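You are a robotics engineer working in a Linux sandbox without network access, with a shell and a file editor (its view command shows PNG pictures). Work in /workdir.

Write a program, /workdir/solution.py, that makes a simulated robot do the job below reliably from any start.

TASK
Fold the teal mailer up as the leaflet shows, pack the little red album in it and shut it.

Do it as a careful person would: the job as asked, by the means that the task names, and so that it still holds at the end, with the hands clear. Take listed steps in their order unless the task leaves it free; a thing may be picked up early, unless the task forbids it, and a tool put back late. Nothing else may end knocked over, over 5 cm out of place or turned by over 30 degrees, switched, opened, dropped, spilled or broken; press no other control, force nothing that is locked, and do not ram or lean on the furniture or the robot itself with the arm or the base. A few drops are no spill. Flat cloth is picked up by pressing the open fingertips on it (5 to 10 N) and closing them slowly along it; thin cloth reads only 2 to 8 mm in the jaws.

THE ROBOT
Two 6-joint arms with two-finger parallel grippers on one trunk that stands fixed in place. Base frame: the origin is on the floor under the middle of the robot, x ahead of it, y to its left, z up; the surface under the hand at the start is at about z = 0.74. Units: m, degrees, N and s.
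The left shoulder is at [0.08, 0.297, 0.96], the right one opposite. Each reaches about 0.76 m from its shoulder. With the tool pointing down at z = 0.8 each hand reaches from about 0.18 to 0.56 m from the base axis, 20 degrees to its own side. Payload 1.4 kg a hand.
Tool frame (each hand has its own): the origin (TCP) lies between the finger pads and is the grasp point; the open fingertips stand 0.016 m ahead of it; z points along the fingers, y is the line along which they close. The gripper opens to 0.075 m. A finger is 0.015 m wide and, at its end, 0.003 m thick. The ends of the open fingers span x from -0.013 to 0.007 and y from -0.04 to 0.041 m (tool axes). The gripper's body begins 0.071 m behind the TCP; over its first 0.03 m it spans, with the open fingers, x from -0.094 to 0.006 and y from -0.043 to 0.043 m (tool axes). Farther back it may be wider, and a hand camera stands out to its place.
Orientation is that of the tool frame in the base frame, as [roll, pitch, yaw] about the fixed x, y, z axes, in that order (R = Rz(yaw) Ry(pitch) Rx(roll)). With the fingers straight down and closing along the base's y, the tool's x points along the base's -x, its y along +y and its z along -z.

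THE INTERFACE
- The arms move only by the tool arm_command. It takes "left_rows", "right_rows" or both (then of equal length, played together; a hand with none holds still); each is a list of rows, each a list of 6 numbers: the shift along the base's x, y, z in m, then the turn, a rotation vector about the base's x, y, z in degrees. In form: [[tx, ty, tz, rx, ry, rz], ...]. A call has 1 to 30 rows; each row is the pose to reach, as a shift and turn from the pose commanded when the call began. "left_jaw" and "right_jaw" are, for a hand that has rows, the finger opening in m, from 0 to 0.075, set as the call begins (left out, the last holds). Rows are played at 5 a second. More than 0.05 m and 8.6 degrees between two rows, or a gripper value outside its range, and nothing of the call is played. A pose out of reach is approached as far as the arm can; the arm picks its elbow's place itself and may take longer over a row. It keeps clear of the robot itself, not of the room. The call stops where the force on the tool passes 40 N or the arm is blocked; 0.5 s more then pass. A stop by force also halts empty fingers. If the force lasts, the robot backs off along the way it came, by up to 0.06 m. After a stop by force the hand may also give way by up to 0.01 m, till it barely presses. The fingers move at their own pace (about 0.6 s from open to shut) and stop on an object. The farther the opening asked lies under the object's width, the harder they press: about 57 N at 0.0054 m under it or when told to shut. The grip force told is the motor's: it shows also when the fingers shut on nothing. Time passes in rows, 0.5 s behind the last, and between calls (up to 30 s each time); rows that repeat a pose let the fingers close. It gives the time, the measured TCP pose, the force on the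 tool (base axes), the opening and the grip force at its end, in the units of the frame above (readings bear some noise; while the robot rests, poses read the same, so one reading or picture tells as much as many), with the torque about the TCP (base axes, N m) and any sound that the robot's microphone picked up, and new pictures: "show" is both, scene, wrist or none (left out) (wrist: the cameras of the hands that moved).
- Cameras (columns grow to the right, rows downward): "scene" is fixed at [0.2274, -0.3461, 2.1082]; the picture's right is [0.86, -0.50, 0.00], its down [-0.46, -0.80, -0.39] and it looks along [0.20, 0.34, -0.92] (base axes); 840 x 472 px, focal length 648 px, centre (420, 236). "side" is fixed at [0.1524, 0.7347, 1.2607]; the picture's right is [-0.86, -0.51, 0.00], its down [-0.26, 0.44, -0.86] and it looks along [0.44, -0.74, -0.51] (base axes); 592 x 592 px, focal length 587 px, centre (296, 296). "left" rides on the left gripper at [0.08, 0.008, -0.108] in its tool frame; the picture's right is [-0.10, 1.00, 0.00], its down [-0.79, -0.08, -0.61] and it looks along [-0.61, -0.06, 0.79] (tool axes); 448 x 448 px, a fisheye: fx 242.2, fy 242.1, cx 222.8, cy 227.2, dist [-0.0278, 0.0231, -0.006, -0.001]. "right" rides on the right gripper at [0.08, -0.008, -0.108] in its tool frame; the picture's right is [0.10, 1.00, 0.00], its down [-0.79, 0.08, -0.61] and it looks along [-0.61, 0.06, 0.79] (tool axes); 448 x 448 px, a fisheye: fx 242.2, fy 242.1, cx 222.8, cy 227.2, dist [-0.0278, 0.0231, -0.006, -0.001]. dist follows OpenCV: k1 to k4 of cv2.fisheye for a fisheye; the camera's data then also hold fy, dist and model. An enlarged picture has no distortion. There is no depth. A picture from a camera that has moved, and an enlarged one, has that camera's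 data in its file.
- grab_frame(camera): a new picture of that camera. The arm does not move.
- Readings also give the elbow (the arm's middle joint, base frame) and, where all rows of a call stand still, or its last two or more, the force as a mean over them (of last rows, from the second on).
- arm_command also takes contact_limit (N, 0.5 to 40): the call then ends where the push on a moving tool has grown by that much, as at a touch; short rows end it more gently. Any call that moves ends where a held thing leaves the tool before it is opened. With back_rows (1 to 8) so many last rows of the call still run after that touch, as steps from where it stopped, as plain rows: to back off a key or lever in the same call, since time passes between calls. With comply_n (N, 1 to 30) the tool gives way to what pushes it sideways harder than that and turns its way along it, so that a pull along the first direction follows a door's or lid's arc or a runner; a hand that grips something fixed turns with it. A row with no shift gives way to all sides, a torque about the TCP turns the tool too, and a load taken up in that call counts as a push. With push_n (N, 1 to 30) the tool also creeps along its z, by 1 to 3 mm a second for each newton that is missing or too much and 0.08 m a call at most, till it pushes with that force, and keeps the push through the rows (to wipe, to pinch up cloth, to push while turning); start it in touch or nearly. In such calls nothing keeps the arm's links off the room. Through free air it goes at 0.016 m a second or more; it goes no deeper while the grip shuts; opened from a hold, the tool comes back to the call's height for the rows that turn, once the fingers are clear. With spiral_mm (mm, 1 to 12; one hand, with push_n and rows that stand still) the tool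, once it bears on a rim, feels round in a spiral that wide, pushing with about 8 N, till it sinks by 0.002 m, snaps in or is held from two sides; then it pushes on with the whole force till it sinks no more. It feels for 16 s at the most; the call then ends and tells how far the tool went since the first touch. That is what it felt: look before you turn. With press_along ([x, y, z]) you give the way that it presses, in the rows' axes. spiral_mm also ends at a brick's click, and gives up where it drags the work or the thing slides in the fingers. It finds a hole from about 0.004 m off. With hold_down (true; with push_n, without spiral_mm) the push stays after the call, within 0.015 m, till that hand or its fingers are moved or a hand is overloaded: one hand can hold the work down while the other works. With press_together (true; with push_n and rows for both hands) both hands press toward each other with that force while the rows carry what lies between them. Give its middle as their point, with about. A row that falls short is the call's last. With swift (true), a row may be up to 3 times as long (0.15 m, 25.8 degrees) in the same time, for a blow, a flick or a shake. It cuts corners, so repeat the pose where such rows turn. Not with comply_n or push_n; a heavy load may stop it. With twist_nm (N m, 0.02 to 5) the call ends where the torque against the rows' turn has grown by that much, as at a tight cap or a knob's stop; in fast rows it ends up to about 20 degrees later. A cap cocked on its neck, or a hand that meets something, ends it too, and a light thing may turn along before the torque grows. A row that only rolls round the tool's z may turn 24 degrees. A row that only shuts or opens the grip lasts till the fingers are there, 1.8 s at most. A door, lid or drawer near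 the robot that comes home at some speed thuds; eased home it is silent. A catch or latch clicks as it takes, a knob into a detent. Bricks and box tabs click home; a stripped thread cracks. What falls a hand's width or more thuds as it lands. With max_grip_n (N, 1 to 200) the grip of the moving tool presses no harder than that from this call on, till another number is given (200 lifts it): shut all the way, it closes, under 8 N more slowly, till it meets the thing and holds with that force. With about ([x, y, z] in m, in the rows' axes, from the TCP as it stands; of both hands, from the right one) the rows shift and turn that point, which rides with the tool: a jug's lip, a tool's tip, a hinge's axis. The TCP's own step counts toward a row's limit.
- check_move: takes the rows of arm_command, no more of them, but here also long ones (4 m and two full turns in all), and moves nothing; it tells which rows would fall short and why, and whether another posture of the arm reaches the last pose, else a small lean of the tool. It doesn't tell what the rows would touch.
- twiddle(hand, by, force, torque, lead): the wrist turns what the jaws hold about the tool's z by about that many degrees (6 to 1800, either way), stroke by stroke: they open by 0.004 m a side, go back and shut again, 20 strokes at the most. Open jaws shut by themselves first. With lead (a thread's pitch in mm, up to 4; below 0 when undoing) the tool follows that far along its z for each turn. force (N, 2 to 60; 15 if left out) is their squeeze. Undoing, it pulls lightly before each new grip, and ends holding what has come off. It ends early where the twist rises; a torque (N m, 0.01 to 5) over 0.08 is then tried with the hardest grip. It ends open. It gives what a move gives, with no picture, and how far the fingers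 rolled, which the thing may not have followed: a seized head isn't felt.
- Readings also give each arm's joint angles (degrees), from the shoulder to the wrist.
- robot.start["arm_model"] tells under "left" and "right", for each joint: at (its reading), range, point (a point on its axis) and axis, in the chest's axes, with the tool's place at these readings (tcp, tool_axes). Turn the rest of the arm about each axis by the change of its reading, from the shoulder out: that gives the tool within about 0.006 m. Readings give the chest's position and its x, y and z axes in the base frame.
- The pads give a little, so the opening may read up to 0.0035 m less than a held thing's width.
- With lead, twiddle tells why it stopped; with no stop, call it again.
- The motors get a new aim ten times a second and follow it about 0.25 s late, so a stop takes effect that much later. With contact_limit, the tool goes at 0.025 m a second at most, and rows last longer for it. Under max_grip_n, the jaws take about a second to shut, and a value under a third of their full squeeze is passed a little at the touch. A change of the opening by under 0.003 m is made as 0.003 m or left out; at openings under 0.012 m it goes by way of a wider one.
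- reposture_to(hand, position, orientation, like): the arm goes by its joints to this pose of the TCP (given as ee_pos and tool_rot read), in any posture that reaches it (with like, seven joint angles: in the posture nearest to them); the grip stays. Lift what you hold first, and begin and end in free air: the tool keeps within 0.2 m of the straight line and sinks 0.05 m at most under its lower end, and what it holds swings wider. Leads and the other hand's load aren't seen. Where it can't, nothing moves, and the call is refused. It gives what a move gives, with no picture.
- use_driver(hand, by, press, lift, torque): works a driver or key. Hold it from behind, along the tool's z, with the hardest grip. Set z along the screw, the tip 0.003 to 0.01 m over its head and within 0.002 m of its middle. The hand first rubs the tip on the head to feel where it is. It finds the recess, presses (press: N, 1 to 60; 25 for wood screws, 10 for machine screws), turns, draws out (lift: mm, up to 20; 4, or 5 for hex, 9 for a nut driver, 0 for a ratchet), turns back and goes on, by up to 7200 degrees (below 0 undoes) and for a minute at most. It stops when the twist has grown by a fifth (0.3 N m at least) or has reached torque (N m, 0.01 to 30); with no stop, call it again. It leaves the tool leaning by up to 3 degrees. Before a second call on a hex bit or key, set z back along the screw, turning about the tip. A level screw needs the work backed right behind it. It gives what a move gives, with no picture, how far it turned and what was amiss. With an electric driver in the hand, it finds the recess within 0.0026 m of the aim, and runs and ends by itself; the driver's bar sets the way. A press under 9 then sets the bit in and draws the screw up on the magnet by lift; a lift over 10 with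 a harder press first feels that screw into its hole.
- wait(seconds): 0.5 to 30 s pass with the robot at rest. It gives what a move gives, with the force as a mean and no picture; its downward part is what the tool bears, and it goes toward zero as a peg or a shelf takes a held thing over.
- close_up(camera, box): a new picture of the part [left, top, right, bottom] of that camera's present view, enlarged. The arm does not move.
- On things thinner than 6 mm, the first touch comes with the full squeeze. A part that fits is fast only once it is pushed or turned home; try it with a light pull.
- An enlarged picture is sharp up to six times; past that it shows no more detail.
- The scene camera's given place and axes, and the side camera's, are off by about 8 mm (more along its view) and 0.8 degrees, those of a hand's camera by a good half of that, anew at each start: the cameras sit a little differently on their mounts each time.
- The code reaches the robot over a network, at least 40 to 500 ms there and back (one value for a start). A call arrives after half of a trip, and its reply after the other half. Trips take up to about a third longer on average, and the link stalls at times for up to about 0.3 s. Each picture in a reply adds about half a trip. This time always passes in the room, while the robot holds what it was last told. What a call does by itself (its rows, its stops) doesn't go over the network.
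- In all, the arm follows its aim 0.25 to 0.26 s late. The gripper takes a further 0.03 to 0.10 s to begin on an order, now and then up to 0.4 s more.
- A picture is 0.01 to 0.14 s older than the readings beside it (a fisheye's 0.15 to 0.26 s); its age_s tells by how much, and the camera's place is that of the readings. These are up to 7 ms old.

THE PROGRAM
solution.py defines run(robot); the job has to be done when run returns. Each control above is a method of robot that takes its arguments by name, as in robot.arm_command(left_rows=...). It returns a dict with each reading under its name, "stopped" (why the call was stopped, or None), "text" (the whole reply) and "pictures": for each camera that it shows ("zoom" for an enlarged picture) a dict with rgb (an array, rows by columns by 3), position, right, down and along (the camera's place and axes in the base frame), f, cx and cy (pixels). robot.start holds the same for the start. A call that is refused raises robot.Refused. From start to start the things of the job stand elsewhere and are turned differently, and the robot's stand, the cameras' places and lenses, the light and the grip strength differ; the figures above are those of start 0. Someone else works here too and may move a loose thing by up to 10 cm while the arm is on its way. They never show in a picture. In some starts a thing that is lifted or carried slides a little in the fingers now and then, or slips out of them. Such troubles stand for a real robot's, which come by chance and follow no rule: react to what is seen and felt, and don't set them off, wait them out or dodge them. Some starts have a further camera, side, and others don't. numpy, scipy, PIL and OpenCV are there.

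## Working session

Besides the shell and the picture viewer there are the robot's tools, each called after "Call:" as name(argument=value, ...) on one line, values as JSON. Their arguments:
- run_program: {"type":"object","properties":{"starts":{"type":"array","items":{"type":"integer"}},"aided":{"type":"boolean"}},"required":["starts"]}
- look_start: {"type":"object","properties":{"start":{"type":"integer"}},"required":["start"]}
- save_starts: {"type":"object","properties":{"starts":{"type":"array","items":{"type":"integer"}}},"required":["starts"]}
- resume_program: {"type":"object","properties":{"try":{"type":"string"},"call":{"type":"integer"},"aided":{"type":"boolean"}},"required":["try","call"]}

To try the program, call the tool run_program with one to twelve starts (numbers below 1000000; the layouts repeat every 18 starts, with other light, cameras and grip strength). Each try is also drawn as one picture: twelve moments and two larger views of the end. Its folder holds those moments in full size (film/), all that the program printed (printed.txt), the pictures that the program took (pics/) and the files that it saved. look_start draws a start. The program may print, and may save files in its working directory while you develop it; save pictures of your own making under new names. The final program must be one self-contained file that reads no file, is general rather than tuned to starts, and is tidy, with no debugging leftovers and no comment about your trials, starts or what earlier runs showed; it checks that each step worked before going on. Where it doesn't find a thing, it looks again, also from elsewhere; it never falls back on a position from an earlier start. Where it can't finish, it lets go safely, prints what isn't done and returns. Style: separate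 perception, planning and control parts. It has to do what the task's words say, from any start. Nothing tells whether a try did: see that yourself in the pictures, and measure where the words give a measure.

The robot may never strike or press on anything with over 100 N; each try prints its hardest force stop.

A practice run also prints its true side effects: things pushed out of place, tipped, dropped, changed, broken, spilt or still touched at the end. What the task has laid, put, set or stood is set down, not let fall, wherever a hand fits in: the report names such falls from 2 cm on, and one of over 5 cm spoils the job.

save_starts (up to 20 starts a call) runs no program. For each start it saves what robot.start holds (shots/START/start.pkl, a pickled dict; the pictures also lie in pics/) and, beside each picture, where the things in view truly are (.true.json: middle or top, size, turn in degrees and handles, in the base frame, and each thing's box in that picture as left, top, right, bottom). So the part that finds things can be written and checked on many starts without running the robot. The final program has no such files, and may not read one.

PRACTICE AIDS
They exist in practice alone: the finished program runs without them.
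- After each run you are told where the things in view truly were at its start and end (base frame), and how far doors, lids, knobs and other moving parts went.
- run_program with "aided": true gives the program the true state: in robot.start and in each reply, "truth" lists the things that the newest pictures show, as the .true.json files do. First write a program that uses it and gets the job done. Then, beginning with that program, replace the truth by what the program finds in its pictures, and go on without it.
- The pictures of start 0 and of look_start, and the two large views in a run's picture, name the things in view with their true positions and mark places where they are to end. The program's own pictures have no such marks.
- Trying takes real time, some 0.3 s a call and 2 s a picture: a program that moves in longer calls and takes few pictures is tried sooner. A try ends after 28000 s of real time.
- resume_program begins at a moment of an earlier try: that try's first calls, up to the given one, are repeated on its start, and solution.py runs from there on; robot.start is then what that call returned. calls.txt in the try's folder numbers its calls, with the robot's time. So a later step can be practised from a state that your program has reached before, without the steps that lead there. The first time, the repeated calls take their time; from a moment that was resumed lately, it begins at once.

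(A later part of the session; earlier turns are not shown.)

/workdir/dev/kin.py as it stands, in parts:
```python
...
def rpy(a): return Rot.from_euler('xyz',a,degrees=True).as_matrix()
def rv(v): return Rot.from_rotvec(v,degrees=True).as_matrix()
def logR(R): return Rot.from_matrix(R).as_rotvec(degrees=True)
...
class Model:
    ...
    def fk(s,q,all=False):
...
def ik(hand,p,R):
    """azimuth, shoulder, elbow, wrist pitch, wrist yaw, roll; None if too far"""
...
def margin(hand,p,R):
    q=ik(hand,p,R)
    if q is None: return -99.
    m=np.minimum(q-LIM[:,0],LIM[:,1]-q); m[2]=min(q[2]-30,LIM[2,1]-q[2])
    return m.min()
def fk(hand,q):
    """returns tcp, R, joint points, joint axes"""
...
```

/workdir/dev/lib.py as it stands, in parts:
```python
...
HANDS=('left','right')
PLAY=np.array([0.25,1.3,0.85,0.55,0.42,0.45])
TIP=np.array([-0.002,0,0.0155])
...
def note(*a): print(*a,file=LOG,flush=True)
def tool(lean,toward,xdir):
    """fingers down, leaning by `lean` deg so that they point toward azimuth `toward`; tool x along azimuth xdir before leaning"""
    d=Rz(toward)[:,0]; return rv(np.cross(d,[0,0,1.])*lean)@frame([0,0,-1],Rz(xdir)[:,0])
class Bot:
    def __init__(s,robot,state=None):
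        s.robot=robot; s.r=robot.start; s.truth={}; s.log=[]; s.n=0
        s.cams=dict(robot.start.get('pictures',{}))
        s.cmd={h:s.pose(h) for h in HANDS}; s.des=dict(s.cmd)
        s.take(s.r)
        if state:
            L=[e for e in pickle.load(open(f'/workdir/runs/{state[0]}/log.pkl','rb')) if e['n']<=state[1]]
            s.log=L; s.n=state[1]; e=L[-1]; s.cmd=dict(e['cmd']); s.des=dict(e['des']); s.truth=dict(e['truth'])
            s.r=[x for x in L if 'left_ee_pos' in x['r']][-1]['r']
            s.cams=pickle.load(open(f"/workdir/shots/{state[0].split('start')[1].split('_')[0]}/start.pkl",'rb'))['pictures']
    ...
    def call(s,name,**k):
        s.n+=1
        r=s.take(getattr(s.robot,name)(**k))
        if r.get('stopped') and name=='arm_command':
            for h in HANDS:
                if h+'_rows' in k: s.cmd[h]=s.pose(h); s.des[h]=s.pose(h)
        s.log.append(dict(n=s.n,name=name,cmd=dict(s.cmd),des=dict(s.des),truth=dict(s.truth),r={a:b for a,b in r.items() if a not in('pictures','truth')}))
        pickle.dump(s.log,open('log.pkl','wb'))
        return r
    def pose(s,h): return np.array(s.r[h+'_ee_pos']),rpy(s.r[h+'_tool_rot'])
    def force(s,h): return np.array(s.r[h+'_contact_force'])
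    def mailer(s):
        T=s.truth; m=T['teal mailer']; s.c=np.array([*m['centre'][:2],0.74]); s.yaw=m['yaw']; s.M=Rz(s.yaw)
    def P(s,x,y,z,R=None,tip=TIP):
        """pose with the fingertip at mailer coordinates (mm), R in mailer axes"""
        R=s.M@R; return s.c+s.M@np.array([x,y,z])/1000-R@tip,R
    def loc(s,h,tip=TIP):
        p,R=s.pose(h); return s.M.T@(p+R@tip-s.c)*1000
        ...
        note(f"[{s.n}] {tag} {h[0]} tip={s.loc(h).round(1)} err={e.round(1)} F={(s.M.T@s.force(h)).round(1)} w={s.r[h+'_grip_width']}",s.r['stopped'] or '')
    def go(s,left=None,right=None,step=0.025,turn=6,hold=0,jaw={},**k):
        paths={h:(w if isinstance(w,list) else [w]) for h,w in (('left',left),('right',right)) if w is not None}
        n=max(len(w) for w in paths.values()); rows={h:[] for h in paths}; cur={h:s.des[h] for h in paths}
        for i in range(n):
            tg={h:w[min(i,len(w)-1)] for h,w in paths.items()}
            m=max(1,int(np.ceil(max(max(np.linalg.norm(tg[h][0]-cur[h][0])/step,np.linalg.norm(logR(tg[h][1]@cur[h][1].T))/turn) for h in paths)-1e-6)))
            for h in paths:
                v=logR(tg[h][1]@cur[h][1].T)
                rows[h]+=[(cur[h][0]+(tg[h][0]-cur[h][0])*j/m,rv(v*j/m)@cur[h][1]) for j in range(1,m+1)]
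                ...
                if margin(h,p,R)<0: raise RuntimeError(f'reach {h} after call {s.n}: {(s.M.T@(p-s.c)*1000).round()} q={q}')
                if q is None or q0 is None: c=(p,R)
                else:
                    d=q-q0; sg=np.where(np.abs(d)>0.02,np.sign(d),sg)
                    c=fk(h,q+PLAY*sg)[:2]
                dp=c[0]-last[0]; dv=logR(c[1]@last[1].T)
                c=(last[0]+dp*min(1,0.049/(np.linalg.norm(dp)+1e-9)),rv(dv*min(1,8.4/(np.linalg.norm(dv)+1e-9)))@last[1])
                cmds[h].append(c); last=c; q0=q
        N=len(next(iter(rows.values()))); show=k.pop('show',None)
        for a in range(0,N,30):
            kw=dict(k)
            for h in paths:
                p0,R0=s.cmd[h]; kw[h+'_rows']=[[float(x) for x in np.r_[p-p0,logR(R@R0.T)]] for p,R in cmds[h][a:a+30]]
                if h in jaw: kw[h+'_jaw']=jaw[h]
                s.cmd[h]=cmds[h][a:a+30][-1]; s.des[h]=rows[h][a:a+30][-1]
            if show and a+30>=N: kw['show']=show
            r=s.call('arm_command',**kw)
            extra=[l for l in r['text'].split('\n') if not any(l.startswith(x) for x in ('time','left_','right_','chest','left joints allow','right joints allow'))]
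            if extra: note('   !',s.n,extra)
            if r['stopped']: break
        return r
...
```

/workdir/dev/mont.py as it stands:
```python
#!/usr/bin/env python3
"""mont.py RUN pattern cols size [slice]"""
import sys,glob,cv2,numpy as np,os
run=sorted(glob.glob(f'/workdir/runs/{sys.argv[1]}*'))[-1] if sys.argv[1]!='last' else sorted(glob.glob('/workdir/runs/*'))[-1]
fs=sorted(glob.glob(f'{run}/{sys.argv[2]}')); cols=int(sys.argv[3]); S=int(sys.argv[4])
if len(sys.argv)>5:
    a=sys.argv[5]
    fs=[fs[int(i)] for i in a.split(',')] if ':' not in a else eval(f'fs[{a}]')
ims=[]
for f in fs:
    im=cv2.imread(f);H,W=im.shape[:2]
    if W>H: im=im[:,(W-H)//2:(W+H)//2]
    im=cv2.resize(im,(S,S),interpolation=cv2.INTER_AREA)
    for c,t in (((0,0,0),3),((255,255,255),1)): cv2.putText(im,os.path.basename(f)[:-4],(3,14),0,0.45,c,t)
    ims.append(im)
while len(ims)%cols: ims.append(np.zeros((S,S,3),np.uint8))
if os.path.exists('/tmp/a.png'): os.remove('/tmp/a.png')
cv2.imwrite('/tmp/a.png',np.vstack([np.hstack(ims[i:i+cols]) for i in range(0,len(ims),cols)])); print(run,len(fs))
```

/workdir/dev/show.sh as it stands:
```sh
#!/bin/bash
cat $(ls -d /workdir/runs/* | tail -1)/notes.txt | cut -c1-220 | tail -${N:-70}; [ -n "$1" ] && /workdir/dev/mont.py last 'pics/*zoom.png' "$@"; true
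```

Call:
run_program(starts=[12], aided=true)

```text
start 12: the program ran to its end; ended at 59 s after 28 calls; force stops 0; side effects: swap box is still touched; picture: runs/009_start12/film.png
truly, at the start (base frame, m): teal mailer middle [0.403, -0.002, 0.741], turned -78.0 degrees; little red album middle [0.63, -0.173, 0.751], turned -137.0 degrees; teal mailer inside top [0.407, -0.001, 0.743], turned -78.0 degrees; teal mailer left front ear middle [0.298, 0.094, 0.741], turned to -0.0 degrees (shut 90.0, open 0.0); teal mailer left wall top middle [0.373, 0.145, 0.741], turned to 0.0 degrees (shut 90.0, open 0.0); teal mailer left outer wall middle [0.379, 0.115, 0.741], turned to -0.0 degrees (shut 90.0, open 0.0); teal mailer left inner wall middle [0.367, 0.173, 0.741], turned to 0.0 degrees (shut 90.0, open 0.0); teal mailer right front ear middle [0.344, -0.133, 0.741], turned to -0.0 degrees (shut 90.0, open 0.0); teal mailer front wall middle [0.32, -0.019, 0.741], turned to 0.0 degrees (shut 90.0, open 0.0); teal mailer left back ear middle [0.463, 0.128, 0.741], turned to 0.0 degrees (shut 90.0, open 0.0); teal mailer right outer wall middle [0.428, -0.12, 0.741], turned to -0.0 degrees (shut 90.0, open 0.0); teal mailer right wall top middle [0.434, -0.149, 0.741], turned to 0.0 degrees (shut 90.0, open 0.0); teal mailer right inner wall middle [0.439, -0.178, 0.741], turned to 0.0 degrees (shut 90.0, open 0.0); teal mailer back wall middle [0.487, 0.015, 0.741], turned to -0.0 degrees (shut 90.0, open 0.0); teal mailer right back ear middle [0.509, -0.099, 0.741], turned to 0.0 degrees (shut 90.0, open 0.0); teal mailer left lid wing middle [0.55, 0.131, 0.741], turned to 0.0 degrees (shut 90.0, open 0.0)
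truly, at the end (base frame, m): teal mailer middle [0.405, -0.004, 0.741], turned -78.0 degrees; little red album middle [0.63, -0.173, 0.751], turned -137.0 degrees; teal mailer inside top [0.409, -0.003, 0.743], turned -78.0 degrees; teal mailer front wall middle [0.321, -0.022, 0.742], turned to 0.0 degrees (shut 90.0, open 0.0); teal mailer back wall middle [0.489, 0.014, 0.741], turned to 0.0 degrees (shut 90.0, open 0.0); teal mailer right front ear middle [0.346, -0.135, 0.742], turned to -0.0 degrees (shut 90.0, open 0.0); teal mailer left outer wall middle [0.38, 0.113, 0.742], turned to 0.0 degrees (shut 90.0, open 0.0); teal mailer left back ear middle [0.463, 0.127, 0.742], turned to 0.0 degrees (shut 90.0, open 0.0); teal mailer right outer wall middle [0.43, -0.121, 0.742], turned to 0.0 degrees (shut 90.0, open 0.0); teal mailer left wall top middle [0.374, 0.143, 0.742], turned to -0.0 degrees (shut 90.0, open 0.0); teal mailer right wall top middle [0.436, -0.151, 0.742], turned to -0.0 degrees (shut 90.0, open 0.0); teal mailer lid middle [0.571, 0.031, 0.742], turned to -0.0 degrees (shut 90.0, open 0.0); teal mailer left front ear middle [0.298, 0.092, 0.742], turned to 0.0 degrees (shut 90.0, open 0.0); teal mailer left inner wall middle [0.368, 0.171, 0.742], turned to -0.0 degrees (shut 90.0, open 0.0); teal mailer left lid wing middle [0.551, 0.131, 0.741], turned to 0.0 degrees (shut 90.0, open 0.0); teal mailer right back ear middle [0.511, -0.1, 0.742], turned to 0.0 degrees (shut 90.0, open 0.0)
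truly, parts that move: teal mailer left front ear turns from 90 (shut) to 0 (open) degrees: -0 at the start, -0 to -0 on the way, 0 at the end; teal mailer left wall top turns from 90 (shut) to 0 (open) degrees: 0 at the start, 0 to 0 on the way, -0 at the end; teal mailer left outer wall turns from 90 (shut) to 0 (open) degrees: -0 at the start, -0 to -0 on the way, 0 at the end; teal mailer left inner wall turns from 90 (shut) to 0 (open) degrees: 0 at the start, 0 to 0 on the way, -0 at the end; teal mailer right front ear turns from 90 (shut) to 0 (open) degrees: -0 at the start, -0 to -0 on the way, -0 at the end; teal mailer front wall turns from 90 (shut) to 0 (open) degrees: 0 at the start, 0 to 0.7 on the way, 0 at the end; teal mailer left back ear turns from 90 (shut) to 0 (open) degrees: 0 at the start, 0 to 0 on the way, 0 at the end; teal mailer right outer wall turns from 90 (shut) to 0 (open) degrees: -0 at the start, -0 to -0 on the way, 0 at the end
```

```bash
/workdir/dev/show.sh 6 260
```

```text
[2] hold l tip=[-21.5  30.1   6.6] err=[-1.8 -4.5 31.3] F=[-5.8 -0.9 14.6] w=0.0 
[2] down [  34.5 -121.9    3.7] [ 1.9 -2.7  6.8]
[3] slide [  36.3 -119.7    3.4] [ 0.2 -5.5  6.1]
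[4] slide [  36.8 -117.2    3.2] [ 0.3 -6.   5.2]
      ang {} [0. 0. 1.] 0 0
[6] lift [ 28.1 -91.7  19.2] [-0.5 -0.3 -1. ]
      ang {'fw': 1} [1. 1. 1.] 0 0
[8] lift [ 28.  -80.8  33.4] [ 2.1 -1.7  0.9]
      ang {'fw': 1} [1. 2. 1.] 0 0
[10] off [  31.9 -120.4   22. ] [-1.4  1.2 -1. ]
      ang {'fw': 1} [1. 2. 1.] 0 0
[13] fold90 [ 29.8 -57.6  41.2] [ 2.  -1.8  0.4]
      ang {} [1. 2. 1.] 0 0
      ang {} [1. 2. 1.] 0 0
[18] fold120 [ 31.4 -41.4  35.7] [ 2.3 -2.6  0.5]
      ang {} [1. 2. 1.] 0 0
      ang {} [1. 2. 1.] 0 0
[23] fold150 [ 32.  -30.   21.5] [ 1.3 -2.5  1.3]
      ang {} [2. 2. 1.] 0 0
      ang {} [2. 2. 1.] 0 0
      ang {} [2. 2. 1.] 0 0
/workdir/runs/009_start12 11
```

View /tmp/a.png

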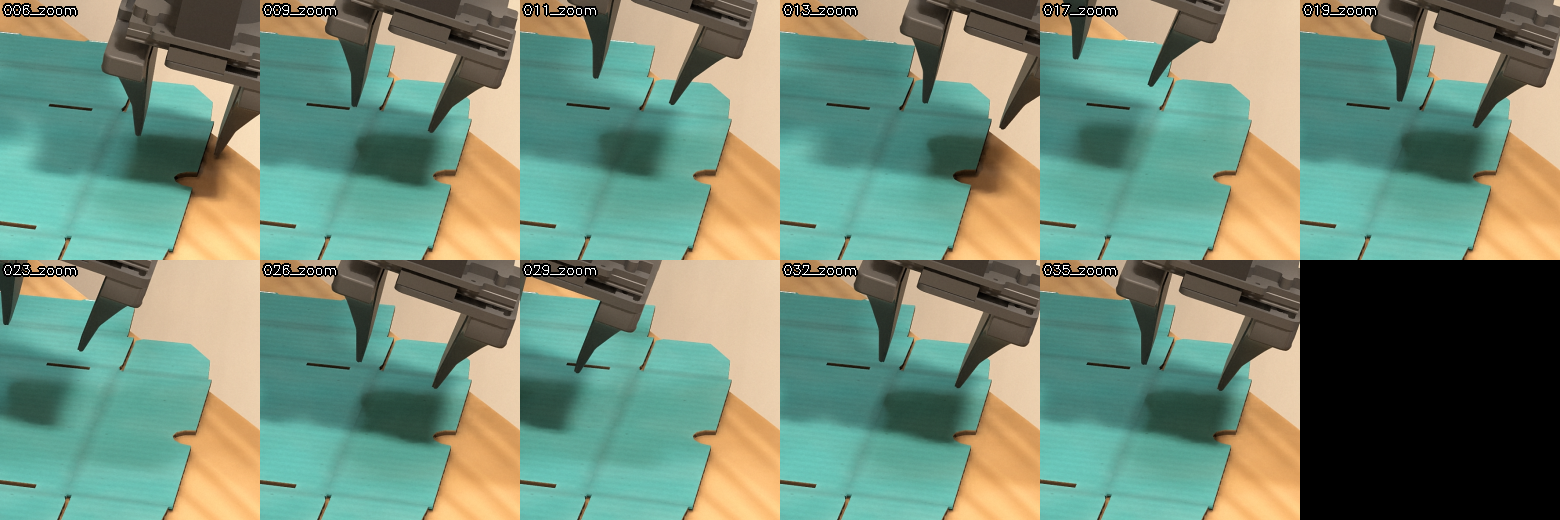

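```bash
cd /workdir/dev; cat > lag.py <<'EOF'
import sys,glob,os; os.chdir('/tmp')
from lib import *
L=pickle.load(open(glob.glob(f'/workdir/runs/{sys.argv[1]}*')[0]+'/log.pkl','rb')); h=sys.argv[2]; ns=eval(sys.argv[3])
prev=None
for e in L:
    r=e['r']
    if h+'_ee_pos' not in r: continue
    qc=ik(h,*e['cmd'][h]); qd=ik(h,*e['des'][h]); qm=ik(h,np.array(r[h+'_ee_pos']),rpy(r[h+'_tool_rot']))
    if e['n'] in ns: print(e['n'],'ff',(qc-qd).round(1),'cmd-meas',(qc-qm).round(2),'q',qm.round())
EOF
python3 lag.py 005 right '[2,3,4,5,19,21]'; python3 lag.py 009 right '[1,6,8,10,12,13,15,17,18,20,23,25]';  python3 lag.py 008 right '[2,3,5,15,17,19,29,31,33,45]'
```

```text
2 ff [0. 0. 0. 0. 0. 0.] cmd-meas [-0.01 -0.03 -0.87  0.67 -0.01 -0.01] q [30. 14. 90. 77.  1. 29.]
3 ff [ 0.3  1.3  0.9 -0.6 -0.4 -0.5] cmd-meas [ 0.2   1.21 -0.03 -0.84 -0.67 -1.53] q [ 53.  24. 119.  32.  -5. -48.]
4 ff [ 0.   1.3  0.9 -0.5 -0.  -0. ] cmd-meas [-0.03  0.99  0.65 -0.71 -0.14 -0.25] q [ 53.  31. 121.  23.  -5. -49.]
5 ff [-0.   1.3  0.9 -0.5 -0.  -0. ] cmd-meas [-0.01  1.14  0.51 -0.59 -0.14 -0.33] q [ 53.  31. 121.  22.  -5. -49.]
19 ff [-0.2 -1.3 -0.9  0.6  0.  -0.4] cmd-meas [-0.32 -1.61 -0.66  0.79 -0.48 -0.78] q [ 50.  32. 115.  27.  -4. -52.]
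21 ff [-0.3  1.3 -0.8  0.5  0.4 -0.5] cmd-meas [-0.58  1.2  -0.82  0.54  0.02 -0.63] q [ 49.  31. 110.  32.  -4. -53.]
1 ff [ 0.2  1.3  0.8 -0.6 -0.4 -0.4] cmd-meas [ 0.64  1.12  0.43 -0.87 -0.93 -0.69] q [ 55.  23. 121.  24. -12. -47.]
6 ff [-0.3 -1.3 -0.9  0.5  0.4 -0.4] cmd-meas [-0.36 -1.22 -0.7  -0.24 -0.64 -0.72] q [ 53.  31. 116.  19. -10. -51.]
8 ff [-0.2  1.3 -0.8  0.5  0.4 -0.4] cmd-meas [-0.39  1.15 -1.11  0.81 -0.36 -0.48] q [ 52.  30. 113.  22. -11. -52.]
10 ff [ 0.2 -1.3  0.8 -0.6 -0.4  0.5] cmd-meas [-0.02 -1.71  0.73 -1.29 -0.69  0.52] q [ 56.  28. 121.  19. -12. -48.]
12 ff [-0.3  1.3 -0.8 -0.5  0.4 -0.4] cmd-meas [-0.51  1.16 -0.72 -1.15  0.51 -1.02] q [ 54.  32. 119.  16. -12. -49.]
13 ff [-0.3  1.3 -0.9  0.6  0.4 -0.4] cmd-meas [-0.3   1.19 -0.72  0.73  0.82 -0.71] q [ 50.  32. 108.  25. -11. -53.]
15 ff [ 0.2  1.3  0.8 -0.6 -0.4  0.5] cmd-meas [ 0.4   1.06  0.5  -0.87 -0.75  0.62] q [ 53.  31. 117.  19. -11. -51.]
17 ff [ 0.2  1.3  0.9 -0.6 -0.4  0.5] cmd-meas [ 0.49  1.53  0.16 -1.23 -0.49  0.78] q [ 54.  32. 120.  16. -12. -50.]
18 ff [-0.3  1.3 -0.8  0.5  0.4 -0.4] cmd-meas [-0.26  1.3  -0.89  0.2   0.62 -0.73] q [ 48.  35. 104.  26. -11. -55.]
20 ff [ 0.2  1.3  0.8 -0.6 -0.4  0.5] cmd-meas [ 0.29  1.06  0.3  -0.47 -0.67  0.85] q [ 53.  31. 117.  19. -11. -51.]
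23 ff [-0.3  1.3 -0.8 -0.6  0.4 -0.4] cmd-meas [-0.44  1.53 -1.42 -0.8   0.75 -0.77] q [ 47.  39. 102.  25. -10. -56.]
25 ff [ 0.2  1.3  0.9 -0.6 -0.4  0.5] cmd-meas [ 0.31  1.28  0.06 -0.63 -0.94  0.8 ] q [ 53.  31. 118.  19. -11. -51.]
2 ff [0. 0. 0. 0. 0. 0.] cmd-meas [-0.   -0.05 -0.84  0.66 -0.01 -0.  ] q [30. 14. 90. 77.  1. 29.]
3 ff [-0.2  1.3 -0.8  0.5  0.4 -0.4] cmd-meas [-0.21  1.27 -1.41  1.16  1.22 -1.08] q [ 5. 47. 80. 56. 19. -7.]
5 ff [-0.2  1.3 -0.8  0.5  0.4 -0.4] cmd-meas [-0.2   1.66 -1.71  2.34  2.14 -1.78] q [ -5.  66.  63.  72.  50. -26.]
15 ff [ 0.3 -1.3  0.9 -0.6  0.4  0.5] cmd-meas [ 0.26 -2.38  1.51 -0.73  1.09  0.83] q [  0.  63.  70.  63.  53. -20.]
17 ff [-0.2  1.3 -0.8  0.5 -0.4 -0.4] cmd-meas [ 0.41  0.78 -0.35  1.65 -0.9  -0.88] q [ -7.  68.  60.  75.  52. -29.]
19 ff [ 0.3 -1.3  0.9 -0.6 -0.4  0.5] cmd-meas [ 0.37 -1.7   0.95 -1.84 -1.61  1.83] q [ -0.  57.  74.  62.  40. -17.]
29 ff [ 0.3 -1.3  0.9  0.5  0.4  0.5] cmd-meas [ 0.5  -1.46 -0.01  0.78  0.93  0.84] q [  4.  54.  80.  53.  39. -10.]
31 ff [-0.2  1.3 -0.8  0.5 -0.4 -0.4] cmd-meas [ 0.06  1.67 -1.51  2.2  -0.42 -1.74] q [ -2.  57.  73.  60.  39. -16.]
33 ff [ 0.3 -1.3  0.9 -0.6 -0.4  0.5] cmd-meas [ 0.16 -1.52  0.68 -0.9  -1.64  1.32] q [ 5. 51. 80. 54. 26. -8.]
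45 ff [-0.2  1.3 -0.8  0.5 -0.4 -0.4] cmd-meas [ 0.13  1.13 -0.33  0.93  1.   -1.22] q [ 3. 51. 78. 54. 23. -8.]
```

```bash
cd /workdir/dev; python3 - <<'EOF'
s=open('lib.py').read()
a=s.index("    def go(s"); z=s.index("        N=len(next(iter(rows")
s=s[:a]+'''    def go(s,left=None,right=None,step=0.025,turn=6,hold=2,jaw={},**k):
        """waypoints (p,R) or (p,R,F): F is the force to exert (base axes) at the fingertip"""
        full=lambda w:(w[0],w[1],np.asarray(w[2],float) if len(w)>2 else np.zeros(3))
        paths={h:[full(x) for x in (w if isinstance(w,list) else [w])] for h,w in (('left',left),('right',right)) if w is not None}
        n=max(len(w) for w in paths.values()); rows={h:[] for h in paths}; cur={h:(*s.des[h],s.ff[h]) for h in paths}
        for i in range(n):
            tg={h:w[min(i,len(w)-1)] for h,w in paths.items()}
            m=max(1,int(np.ceil(max(max(np.linalg.norm(tg[h][0]-cur[h][0])/step,np.linalg.norm(logR(tg[h][1]@cur[h][1].T))/turn,np.linalg.norm(tg[h][2]-cur[h][2])/2.0) for h in paths)-1e-6)))
            for h in paths:
                v=logR(tg[h][1]@cur[h][1].T)
                rows[h]+=[(cur[h][0]+(tg[h][0]-cur[h][0])*j/m,rv(v*j/m)@cur[h][1],cur[h][2]+(tg[h][2]-cur[h][2])*j/m) for j in range(1,m+1)]
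            cur=tg
        cmds={}
        for h in paths:
            rows[h]+=[rows[h][-1]]*hold
            q0=ik(h,*s.des[h]); cmds[h]=[]; sg=np.zeros(6); last=s.cmd[h]
            for p,R,F in rows[h]:
                q=ik(h,p,R)
                if margin(h,p,R)<0: raise RuntimeError(f'reach {h} after call {s.n}: {(s.M.T@(p-s.c)*1000).round()} q={q}')
                d=q-q0; sg=np.where(np.abs(d)>0.02,np.sign(d),sg)
                _,_,pts,axs=fk(h,q); tau=np.cross(axs,p+R@TIP-pts)@F
                c=fk(h,q+PLAY*sg+np.degrees(tau/KP))[:2]
                dp=c[0]-last[0]; dv=logR(c[1]@last[1].T)
                c=(last[0]+dp*min(1,0.049/(np.linalg.norm(dp)+1e-9)),rv(dv*min(1,8.4/(np.linalg.norm(dv)+1e-9)))@last[1])
                cmds[h].append(c); last=c; q0=q
'''+s[z:]
s=s.replace("s.des[h]=rows[h][a:a+30][-1]","s.des[h]=rows[h][a:a+30][-1][:2]; s.ff[h]=rows[h][a:a+30][-1][2]")
s=s.replace("s.des=dict(s.cmd)\n","s.des=dict(s.cmd); s.ff={h:np.zeros(3) for h in HANDS}\n")
s=s.replace("s.des=dict(e['des']);","s.des=dict(e['des']); s.ff=dict(e['ff']);").replace("des=dict(s.des),","des=dict(s.des),ff=dict(s.ff),")
s=s.replace("s.des[h]=s.pose(h)\n","s.des[h]=s.pose(h); s.ff[h]=np.zeros(3)\n")
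s=s.replace("TIP=np","KP=np.array([80,80,80,10,10,10.])\nTIP=np")
s=s.replace("def P(s,x,y,z,R=None,tip=TIP):","def P(s,x,y,z,R=None,tip=TIP,F=(0,0,0)):").replace("/1000-R@tip,R\n","/1000-R@tip,R,s.M@np.array(F,float)\n")
open('lib.py','w').write(s)
EOF
cd ..; cat > solution.py <<'EOF'
import sys; sys.path.insert(0,'/workdir/dev')
from lib import *
def run(robot):
    b=Bot(robot); b.mailer()
    RL=tool(35,-20,180+20); RR=tool(12,90,0)
    tip=np.array([-0.002,0.03,0.016])
    P=lambda y,z,F=(0,0,0):b.P(30,y,z,RR,tip,F)
    say=lambda t:note(f'[{b.n}]',t,b.loc('right',tip).round(1),(b.M.T@b.force('right')).round(1))
    def arc(a,r,f=0): c,s=np.cos(np.radians(a)),np.sin(np.radians(a)); return P(-59-r*c,3+r*s,(0,f*c,-f*s*0))
    look=lambda:b.look((20,-70,20),70,('side',))
    b.go(left=b.P(-20,45,60,RL),right=P(-118,50),jaw=dict(left=0,right=0.06))
    b.go(left=b.P(-20,45,4,RL),right=P(-118,0),step=0.01); say('down')
    b.go(left=b.P(-20,45,4,RL,F=(0,0,-18))); b.say('hold','left')
    z0=b.loc('right',tip)[2]
    b.go(right=P(-118,z0+1.5),step=0.004); say('up')
    for y in (-115,-112,-109,-106):
        b.go(right=P(y,z0+1),step=0.004); say('slide')
    y=b.loc('right',tip)[1]
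    b.go(right=P(y+2,z0+1,(0,6,0)),step=0.004); say('load')
    look()
    b.go(right=[arc(a,-59-y-2,f) for a,f in ((10,6),(20,5),(30,3))],step=0.005); say('lift'); look()
EOF
dev/dry.py 12
```

```text
dry ok 12 calls
```

Call:
run_program(starts=[12], aided=true)

```text
start 12: the program ran to its end; ended at 21 s after 12 calls; force stops 0; side effects: swap box is still touched; picture: runs/010_start12/film.png
truly, at the start (base frame, m): teal mailer middle [0.403, -0.002, 0.741], turned -78.0 degrees; little red album middle [0.63, -0.173, 0.751], turned -137.0 degrees; teal mailer inside top [0.407, -0.001, 0.743], turned -78.0 degrees; teal mailer left front ear middle [0.298, 0.094, 0.741], turned to -0.0 degrees (shut 90.0, open 0.0); teal mailer left wall top middle [0.373, 0.145, 0.741], turned to 0.0 degrees (shut 90.0, open 0.0); teal mailer left outer wall middle [0.379, 0.115, 0.741], turned to -0.0 degrees (shut 90.0, open 0.0); teal mailer left inner wall middle [0.367, 0.173, 0.741], turned to 0.0 degrees (shut 90.0, open 0.0); teal mailer right front ear middle [0.344, -0.133, 0.741], turned to -0.0 degrees (shut 90.0, open 0.0); teal mailer front wall middle [0.32, -0.019, 0.741], turned to 0.0 degrees (shut 90.0, open 0.0); teal mailer left back ear middle [0.463, 0.128, 0.741], turned to 0.0 degrees (shut 90.0, open 0.0); teal mailer right outer wall middle [0.428, -0.12, 0.741], turned to -0.0 degrees (shut 90.0, open 0.0); teal mailer right wall top middle [0.434, -0.149, 0.741], turned to 0.0 degrees (shut 90.0, open 0.0); teal mailer right inner wall middle [0.439, -0.178, 0.741], turned to 0.0 degrees (shut 90.0, open 0.0); teal mailer back wall middle [0.487, 0.015, 0.741], turned to -0.0 degrees (shut 90.0, open 0.0);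 teal mailer right back ear middle [0.509, -0.099, 0.741], turned to 0.0 degrees (shut 90.0, open 0.0); teal mailer left lid wing middle [0.55, 0.131, 0.741], turned to 0.0 degrees (shut 90.0, open 0.0)
truly, at the end (base frame, m): teal mailer middle [0.405, -0.002, 0.741], turned -78.0 degrees; little red album middle [0.63, -0.173, 0.751], turned -137.0 degrees; teal mailer inside top [0.409, -0.002, 0.743], turned -78.0 degrees; teal mailer back wall middle [0.488, 0.016, 0.742], turned to 0.1 degrees (shut 90.0, open 0.0); teal mailer front wall middle [0.321, -0.021, 0.742], turned to 0.2 degrees (shut 90.0, open 0.0); teal mailer left back ear middle [0.462, 0.129, 0.742], turned to 0.0 degrees (shut 90.0, open 0.0); teal mailer left outer wall middle [0.379, 0.115, 0.742], turned to 0.0 degrees (shut 90.0, open 0.0); teal mailer right front ear middle [0.347, -0.134, 0.742], turned to -0.0 degrees (shut 90.0, open 0.0); teal mailer right outer wall middle [0.43, -0.12, 0.742], turned to 0.1 degrees (shut 90.0, open 0.0); teal mailer left wall top middle [0.373, 0.144, 0.742], turned to -0.0 degrees (shut 90.0, open 0.0); teal mailer lid middle [0.57, 0.034, 0.742], turned to -0.1 degrees (shut 90.0, open 0.0); teal mailer right wall top middle [0.436, -0.149, 0.742], turned to -0.0 degrees (shut 90.0, open 0.0); teal mailer left lid wing middle [0.55, 0.133, 0.742], turned to 0.0 degrees (shut 90.0, open 0.0); teal mailer left front ear middle [0.298, 0.093, 0.742], turned to 0.0 degrees (shut 90.0, open 0.0); teal mailer left inner wall middle [0.367, 0.173, 0.742], turned to -0.0 degrees (shut 90.0, open 0.0); teal mailer right back ear middle [0.512, -0.098, 0.742], turned to 0.0 degrees (shut 90.0, open 0.0)
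truly, parts that move: teal mailer left front ear turns from 90 (shut) to 0 (open) degrees: -0 at the start, -0 to -0 on the way, 0 at the end; teal mailer left wall top turns from 90 (shut) to 0 (open) degrees: 0 at the start, 0 to 0 on the way, -0 at the end; teal mailer left outer wall turns from 90 (shut) to 0 (open) degrees: -0 at the start, -0 to -0 on the way, 0 at the end; teal mailer left inner wall turns from 90 (shut) to 0 (open) degrees: 0 at the start, 0 to 0 on the way, -0 at the end; teal mailer right front ear turns from 90 (shut) to 0 (open) degrees: -0 at the start, -0 to -0 on the way, -0 at the end; teal mailer front wall turns from 90 (shut) to 0 (open) degrees: 0 at the start, 0 to 0.2 on the way, 0.2 at the end; teal mailer left back ear turns from 90 (shut) to 0 (open) degrees: 0 at the start, 0 to 0 on the way, 0 at the end; teal mailer right outer wall turns from 90 (shut) to 0 (open) degrees: -0 at the start, -0 to 0.1 on the way, 0.1 at the end
```

```bash
/workdir/dev/show.sh 2 300
```

```text
[2] down [  34.2 -122.7    2. ] [ 0.3 -0.5  7. ]
[3] hold l tip=[-23.2  39.7   4.7] err=[-2.9 -5.1  0.9] F=[-0.7 -1.8 19.1] w=0.0 
[4] up [  31.  -118.     5.4] [-0.   1.2 -1. ]
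[5] slide [  29.6 -115.5    2.5] [ 1.3 -1.9  0.5]
[6] slide [  30.3 -114.9    2.4] [ 1.1 -1.8  1. ]
[7] slide [  30.6 -114.6    2.4] [ 0.7 -2.9  2.6]
[8] slide [  30.6 -111.5    2.9] [ 1.1 -2.3  0.9]
[9] load [  30.8 -108.2    4.5] [-1.8 -3.5  0. ]
      ang {} [0. 0. 1.] 0 0
[11] lift [ 22.7 -84.2  34.5] [-0.6 -0.4 -0.4]
      ang {} [0. 2. 1.] 0 0
/workdir/runs/010_start12 2
```

View /tmp/a.png

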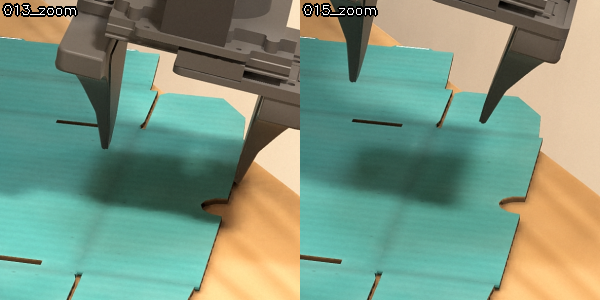

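```bash
cd /workdir; cat > solution.py <<'EOF'
import sys; sys.path.insert(0,'/workdir/dev')
from lib import *
def run(robot):
    b=Bot(robot); b.mailer()
    RL=tool(35,-20,180+20); RR=tool(20,90,0)
    tip=np.array([-0.002,0.02,0.016])
    P=lambda y,z,F=(0,0,0):b.P(30,y,z,RR,tip,F)
    say=lambda t:note(f'[{b.n}]',t,b.loc('right',tip).round(1),(b.M.T@b.force('right')).round(1))
    def arc(a,r,f=0): c,s=np.cos(np.radians(a)),np.sin(np.radians(a)); return P(-59-r*c,3+r*s,(0,f*c,-f*s*0))
    look=lambda:b.look((20,-70,20),70,('side',))
    b.go(left=b.P(-20,45,60,RL),right=P(-114,50),jaw=dict(left=0,right=0.04))
    b.go(left=b.P(-20,45,4,RL),right=P(-114,0),step=0.01); say('down')
    b.go(left=b.P(-20,45,4,RL,F=(0,-3,-20))); b.say('hold','left')
    z0=b.loc('right',tip)[2]
    for f in (4,7,10):
        b.go(right=P(-111,z0,(0,f,-5)),step=0.004); say('load')
    y=b.loc('right',tip)[1]
    look()
    b.go(right=[arc(a,-59-y,f) for a,f in ((0,8),(10,7),(20,5),(30,3))],step=0.005); say('lift'); look()
EOF
dev/dry.py 12
```

```text
dry ok 9 calls
```

Call:
run_program(starts=[12], aided=true)

```text
start 12: the program ran to its end; ended at 20 s after 9 calls; force stops 0; side effects: swap box is still touched; picture: runs/011_start12/film.png
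truly, at the start (base frame, m): teal mailer middle [0.403, -0.002, 0.741], turned -78.0 degrees; little red album middle [0.63, -0.173, 0.751], turned -137.0 degrees; teal mailer inside top [0.407, -0.001, 0.743], turned -78.0 degrees; teal mailer left front ear middle [0.298, 0.094, 0.741], turned to -0.0 degrees (shut 90.0, open 0.0); teal mailer left wall top middle [0.373, 0.145, 0.741], turned to 0.0 degrees (shut 90.0, open 0.0); teal mailer left outer wall middle [0.379, 0.115, 0.741], turned to -0.0 degrees (shut 90.0, open 0.0); teal mailer left inner wall middle [0.367, 0.173, 0.741], turned to 0.0 degrees (shut 90.0, open 0.0); teal mailer right front ear middle [0.344, -0.133, 0.741], turned to -0.0 degrees (shut 90.0, open 0.0); teal mailer front wall middle [0.32, -0.019, 0.741], turned to 0.0 degrees (shut 90.0, open 0.0); teal mailer left back ear middle [0.463, 0.128, 0.741], turned to 0.0 degrees (shut 90.0, open 0.0); teal mailer right outer wall middle [0.428, -0.12, 0.741], turned to -0.0 degrees (shut 90.0, open 0.0); teal mailer right wall top middle [0.434, -0.149, 0.741], turned to 0.0 degrees (shut 90.0, open 0.0); teal mailer right inner wall middle [0.439, -0.178, 0.741], turned to 0.0 degrees (shut 90.0, open 0.0); teal mailer back wall middle [0.487, 0.015, 0.741], turned to -0.0 degrees (shut 90.0, open 0.0); teal mailer right back ear middle [0.509, -0.099, 0.741], turned to 0.0 degrees (shut 90.0, open 0.0); teal mailer left lid wing middle [0.55, 0.131, 0.741], turned to 0.0 degrees (shut 90.0, open 0.0)
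truly, at the end (base frame, m): teal mailer middle [0.403, -0.002, 0.741], turned -78.0 degrees; little red album middle [0.63, -0.173, 0.751], turned -137.0 degrees; teal mailer inside top [0.407, -0.001, 0.743], turned -78.0 degrees; teal mailer back wall middle [0.487, 0.015, 0.741], turned to 0.0 degrees (shut 90.0, open 0.0); teal mailer front wall middle [0.32, -0.019, 0.742], turned to -0.0 degrees (shut 90.0, open 0.0); teal mailer left back ear middle [0.462, 0.128, 0.741], turned to 0.0 degrees (shut 90.0, open 0.0); teal mailer left outer wall middle [0.379, 0.115, 0.741], turned to 0.0 degrees (shut 90.0, open 0.0); teal mailer right outer wall middle [0.427, -0.12, 0.742], turned to 0.0 degrees (shut 90.0, open 0.0); teal mailer right front ear middle [0.344, -0.133, 0.742], turned to -0.0 degrees (shut 90.0, open 0.0); teal mailer left wall top middle [0.373, 0.145, 0.742], turned to -0.0 degrees (shut 90.0, open 0.0); teal mailer right wall top middle [0.433, -0.149, 0.742], turned to -0.0 degrees (shut 90.0, open 0.0); teal mailer lid middle [0.569, 0.032, 0.742], turned to -0.0 degrees (shut 90.0, open 0.0); teal mailer left lid wing middle [0.55, 0.131, 0.742], turned to 0.0 degrees (shut 90.0, open 0.0); teal mailer right back ear middle [0.509, -0.099, 0.742], turned to 0.0 degrees (shut 90.0, open 0.0); teal mailer left inner wall middle [0.367, 0.173, 0.742], turned to -0.0 degrees (shut 90.0, open 0.0); teal mailer left front ear middle [0.297, 0.094, 0.741], turned to 0.0 degrees (shut 90.0, open 0.0)
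truly, parts that move: teal mailer left front ear turns from 90 (shut) to 0 (open) degrees: -0 at the start, -0 to -0 on the way, 0 at the end; teal mailer left wall top turns from 90 (shut) to 0 (open) degrees: 0 at the start, 0 to 0 on the way, -0 at the end; teal mailer left outer wall turns from 90 (shut) to 0 (open) degrees: -0 at the start, -0 to -0 on the way, 0 at the end; teal mailer left inner wall turns from 90 (shut) to 0 (open) degrees: 0 at the start, 0 to 0 on the way, -0 at the end; teal mailer right front ear turns from 90 (shut) to 0 (open) degrees: -0 at the start, -0 to -0 on the way, -0 at the end; teal mailer front wall turns from 90 (shut) to 0 (open) degrees: 0 at the start, 0 to 0 on the way, -0 at the end; teal mailer left back ear turns from 90 (shut) to 0 (open) degrees: 0 at the start, 0 to 0 on the way, 0 at the end; teal mailer right outer wall turns from 90 (shut) to 0 (open) degrees: -0 at the start, -0 to -0 on the way, 0 at the end
```

```bash
/workdir/dev/show.sh 2 300
```

```text
[2] down [  35.1 -119.     4. ] [ 0.5 -1.4  7.4]
[3] hold l tip=[-23.6  37.1   4.3] err=[-3.2 -7.7  0.6] F=[ 0.1  1.5 20.8] w=0.0 
[4] load [ 23.6 -98.2  11.2] [ 1.2 -2.6 -0.4]
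[5] load [ 17.1 -85.1  14.4] [ 0.6 -2.1  1.4]
[6] load [ 12.7 -68.8  20.7] [ 0.7 -1.4  0.2]
      ang {} [0. 0. 1.] 0 0
[8] lift [ 23.1 -43.1  21.6] [-0.5  0.7 -0.6]
      ang {} [0. 0. 1.] 0 0
/workdir/runs/011_start12 2
```

View /tmp/a.png

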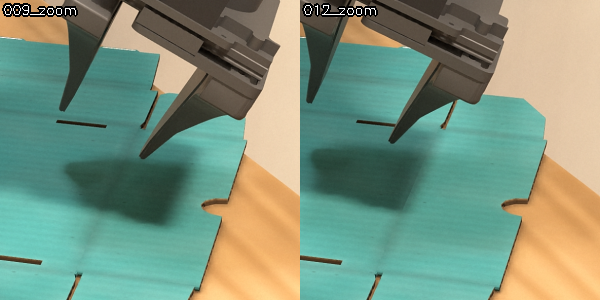

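```bash
cd /workdir; cat > solution.py <<'EOF'
import sys; sys.path.insert(0,'/workdir/dev')
from lib import *
def run(robot):
    b=Bot(robot); b.mailer()
    RL=tool(35,-20,180+20); RR=tool(11,90,0)
    tip=np.array([-0.002,0.035,0.016])
    P=lambda y,z,F=(0,0,0):b.P(30,y,z,RR,tip,F)
    say=lambda t:note(f'[{b.n}]',t,b.loc('right',tip).round(1),(b.M.T@b.force('right')).round(1))
    def arc(a,r,f=0): c,s=np.cos(np.radians(a)),np.sin(np.radians(a)); return P(-59-r*c,3+r*s,(0,f*c,-f*s*0))
    look=lambda:b.look((20,-70,20),70,('side',))
    b.go(left=b.P(-20,55,60,RL),right=P(-114,50),jaw=dict(left=0,right=0.07))
    b.go(left=b.P(-20,55,4,RL),right=P(-114,0),step=0.01); say('down')
    b.go(left=b.P(-20,55,4,RL,F=(0,-3,-20))); b.say('hold','left')
    z0=b.loc('right',tip)[2]
    for f in (2,4,6,8,10):
        b.go(right=P(-114,0,(0,f,-3)),step=0.004); say('load')
    y=b.loc('right',tip)[1]
    look()
    if y>-100: return
    b.go(right=[arc(a,-59-y,f) for a,f in ((0,8),(10,7),(20,5),(30,3))],step=0.005); say('lift'); look()
EOF
dev/dry.py 12
```

```text
dry ok 11 calls
```

Call:
run_program(starts=[12], aided=true)

```text
start 12: the program ran to its end; ended at 20 s after 11 calls; force stops 1, the hardest at 40 N; side effects: swap box is still touched; picture: runs/012_start12/film.png
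truly, at the start (base frame, m): teal mailer middle [0.403, -0.002, 0.741], turned -78.0 degrees; little red album middle [0.63, -0.173, 0.751], turned -137.0 degrees; teal mailer inside top [0.407, -0.001, 0.743], turned -78.0 degrees; teal mailer left front ear middle [0.298, 0.094, 0.741], turned to -0.0 degrees (shut 90.0, open 0.0); teal mailer left wall top middle [0.373, 0.145, 0.741], turned to 0.0 degrees (shut 90.0, open 0.0); teal mailer left outer wall middle [0.379, 0.115, 0.741], turned to -0.0 degrees (shut 90.0, open 0.0); teal mailer left inner wall middle [0.367, 0.173, 0.741], turned to 0.0 degrees (shut 90.0, open 0.0); teal mailer right front ear middle [0.344, -0.133, 0.741], turned to -0.0 degrees (shut 90.0, open 0.0); teal mailer front wall middle [0.32, -0.019, 0.741], turned to 0.0 degrees (shut 90.0, open 0.0); teal mailer left back ear middle [0.463, 0.128, 0.741], turned to 0.0 degrees (shut 90.0, open 0.0); teal mailer right outer wall middle [0.428, -0.12, 0.741], turned to -0.0 degrees (shut 90.0, open 0.0); teal mailer right wall top middle [0.434, -0.149, 0.741], turned to 0.0 degrees (shut 90.0, open 0.0); teal mailer right inner wall middle [0.439, -0.178, 0.741], turned to 0.0 degrees (shut 90.0, open 0.0); teal mailer back wall middle [0.487, 0.015, 0.741], turned to -0.0 degrees (shut 90.0, open 0.0); teal mailer right back ear middle [0.509, -0.099, 0.741], turned to 0.0 degrees (shut 90.0, open 0.0); teal mailer left lid wing middle [0.55, 0.131, 0.741], turned to 0.0 degrees (shut 90.0, open 0.0)
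truly, at the end (base frame, m): teal mailer middle [0.404, -0.003, 0.742], turned -77.0 degrees; little red album middle [0.63, -0.173, 0.751], turned -137.0 degrees; teal mailer inside top [0.407, -0.002, 0.743], turned -77.0 degrees; teal mailer back wall middle [0.487, 0.016, 0.742], turned to 0.0 degrees (shut 90.0, open 0.0); teal mailer front wall middle [0.32, -0.022, 0.742], turned to 0.5 degrees (shut 90.0, open 0.0); teal mailer left back ear middle [0.46, 0.128, 0.742], turned to 0.1 degrees (shut 90.0, open 0.0); teal mailer right front ear middle [0.347, -0.135, 0.742], turned to -0.0 degrees (shut 90.0, open 0.0); teal mailer left outer wall middle [0.377, 0.114, 0.742], turned to 0.3 degrees (shut 90.0, open 0.0); teal mailer right outer wall middle [0.43, -0.12, 0.742], turned to 0.1 degrees (shut 90.0, open 0.0); teal mailer lid middle [0.569, 0.034, 0.742], turned to 0.1 degrees (shut 90.0, open 0.0); teal mailer left wall top middle [0.371, 0.143, 0.742], turned to -0.0 degrees (shut 90.0, open 0.0); teal mailer right wall top middle [0.436, -0.149, 0.742], turned to -0.0 degrees (shut 90.0, open 0.0); teal mailer left lid wing middle [0.548, 0.133, 0.742], turned to 0.0 degrees (shut 90.0, open 0.0); teal mailer left inner wall middle [0.364, 0.172, 0.742], turned to -0.0 degrees (shut 90.0, open 0.0); teal mailer right back ear middle [0.511, -0.098, 0.742], turned to 0.0 degrees (shut 90.0, open 0.0); teal mailer left front ear middle [0.296, 0.091, 0.742], turned to -0.0 degrees (shut 90.0, open 0.0)
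truly, parts that move: teal mailer left front ear turns from 90 (shut) to 0 (open) degrees: -0 at the start, -0 to -0 on the way, -0 at the end; teal mailer left wall top turns from 90 (shut) to 0 (open) degrees: 0 at the start, 0 to 0 on the way, -0 at the end; teal mailer left outer wall turns from 90 (shut) to 0 (open) degrees: -0 at the start, -0 to 0.3 on the way, 0.3 at the end; teal mailer left inner wall turns from 90 (shut) to 0 (open) degrees: 0 at the start, 0 to 0 on the way, -0 at the end; teal mailer right front ear turns from 90 (shut) to 0 (open) degrees: -0 at the start, -0 to -0 on the way, -0 at the end; teal mailer front wall turns from 90 (shut) to 0 (open) degrees: 0 at the start, 0 to 0.5 on the way, 0.5 at the end; teal mailer left back ear turns from 90 (shut) to 0 (open) degrees: 0 at the start, 0 to 0.1 on the way, 0.1 at the end; teal mailer right outer wall turns from 90 (shut) to 0 (open) degrees: -0 at the start, -0 to 0.1 on the way, 0.1 at the end
```

```bash
/workdir/dev/show.sh 2 300
```

```text
[2] down [  33.3 -118.6    1.5] [ 0.4 -0.4  7.3]
[3] hold l tip=[-22.4  47.4   4.3] err=[-2.1 -7.3  0.5] F=[ 0.2  1.1 20.5] w=0.0 
[4] load [  34.4 -117.4    2.2] [ 1.6 -1.5  3.9]
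[5] load [  34.9 -116.     2.4] [ 1.4 -4.   3.1]
[6] load [  33.6 -109.6    2.9] [ 3.2 -5.6  2.1]
[7] load [  34.  -108.9    3. ] [ 2.6 -5.5  2. ]
[8] load [  34.3 -107.7    3.3] [ 2.3 -7.1  1.4]
      ang {} [0. 0. 1.] 0 0
   ! 10 ['stops so far: 1, the hardest at 40 N', 'stopped in row 10 (left hand): the force on the tool passed its limit at 40 N (the readings are from after the stop); the commanded pose is now the measured one']
[10] lift [ 28.  -95.3  27.3] [0.6 0.1 0.8]
      ang {} [1. 1. 2.] 1 0
/workdir/runs/012_start12 2
```

View /tmp/a.png

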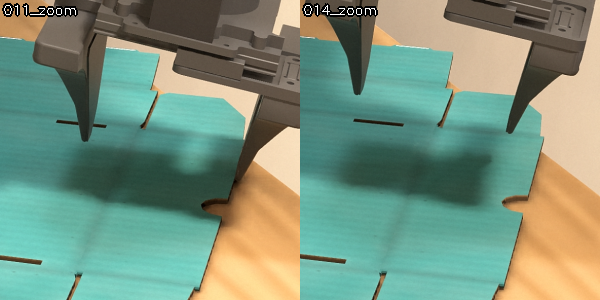

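```bash
cd /workdir; cat > solution.py <<'EOF'
import sys; sys.path.insert(0,'/workdir/dev')
from lib import *
def run(robot):
    b=Bot(robot,('012_start12',6)); b.mailer(); b.c=np.array([0.403,-0.002,0.74])
    RR=tool(11,90,0)
    tip=np.array([-0.002,0.035,0.016])
    P=lambda y,z,F=(0,0,0):b.P(30,y,z,RR,tip,F)
    say=lambda t:note(f'[{b.n}]',t,b.loc('right',tip).round(1),(b.M.T@b.force('right')).round(1),b.truth['front wall']['now'])
    look=lambda:b.look((30,-111,5),22,('side',))
    look()
    for z in (0.5,2,4,6,8,11,14):
        b.go(right=P(-114,z,(0,7,-3)),step=0.004); look(); say('load')
EOF
```

```text
(no output)
```

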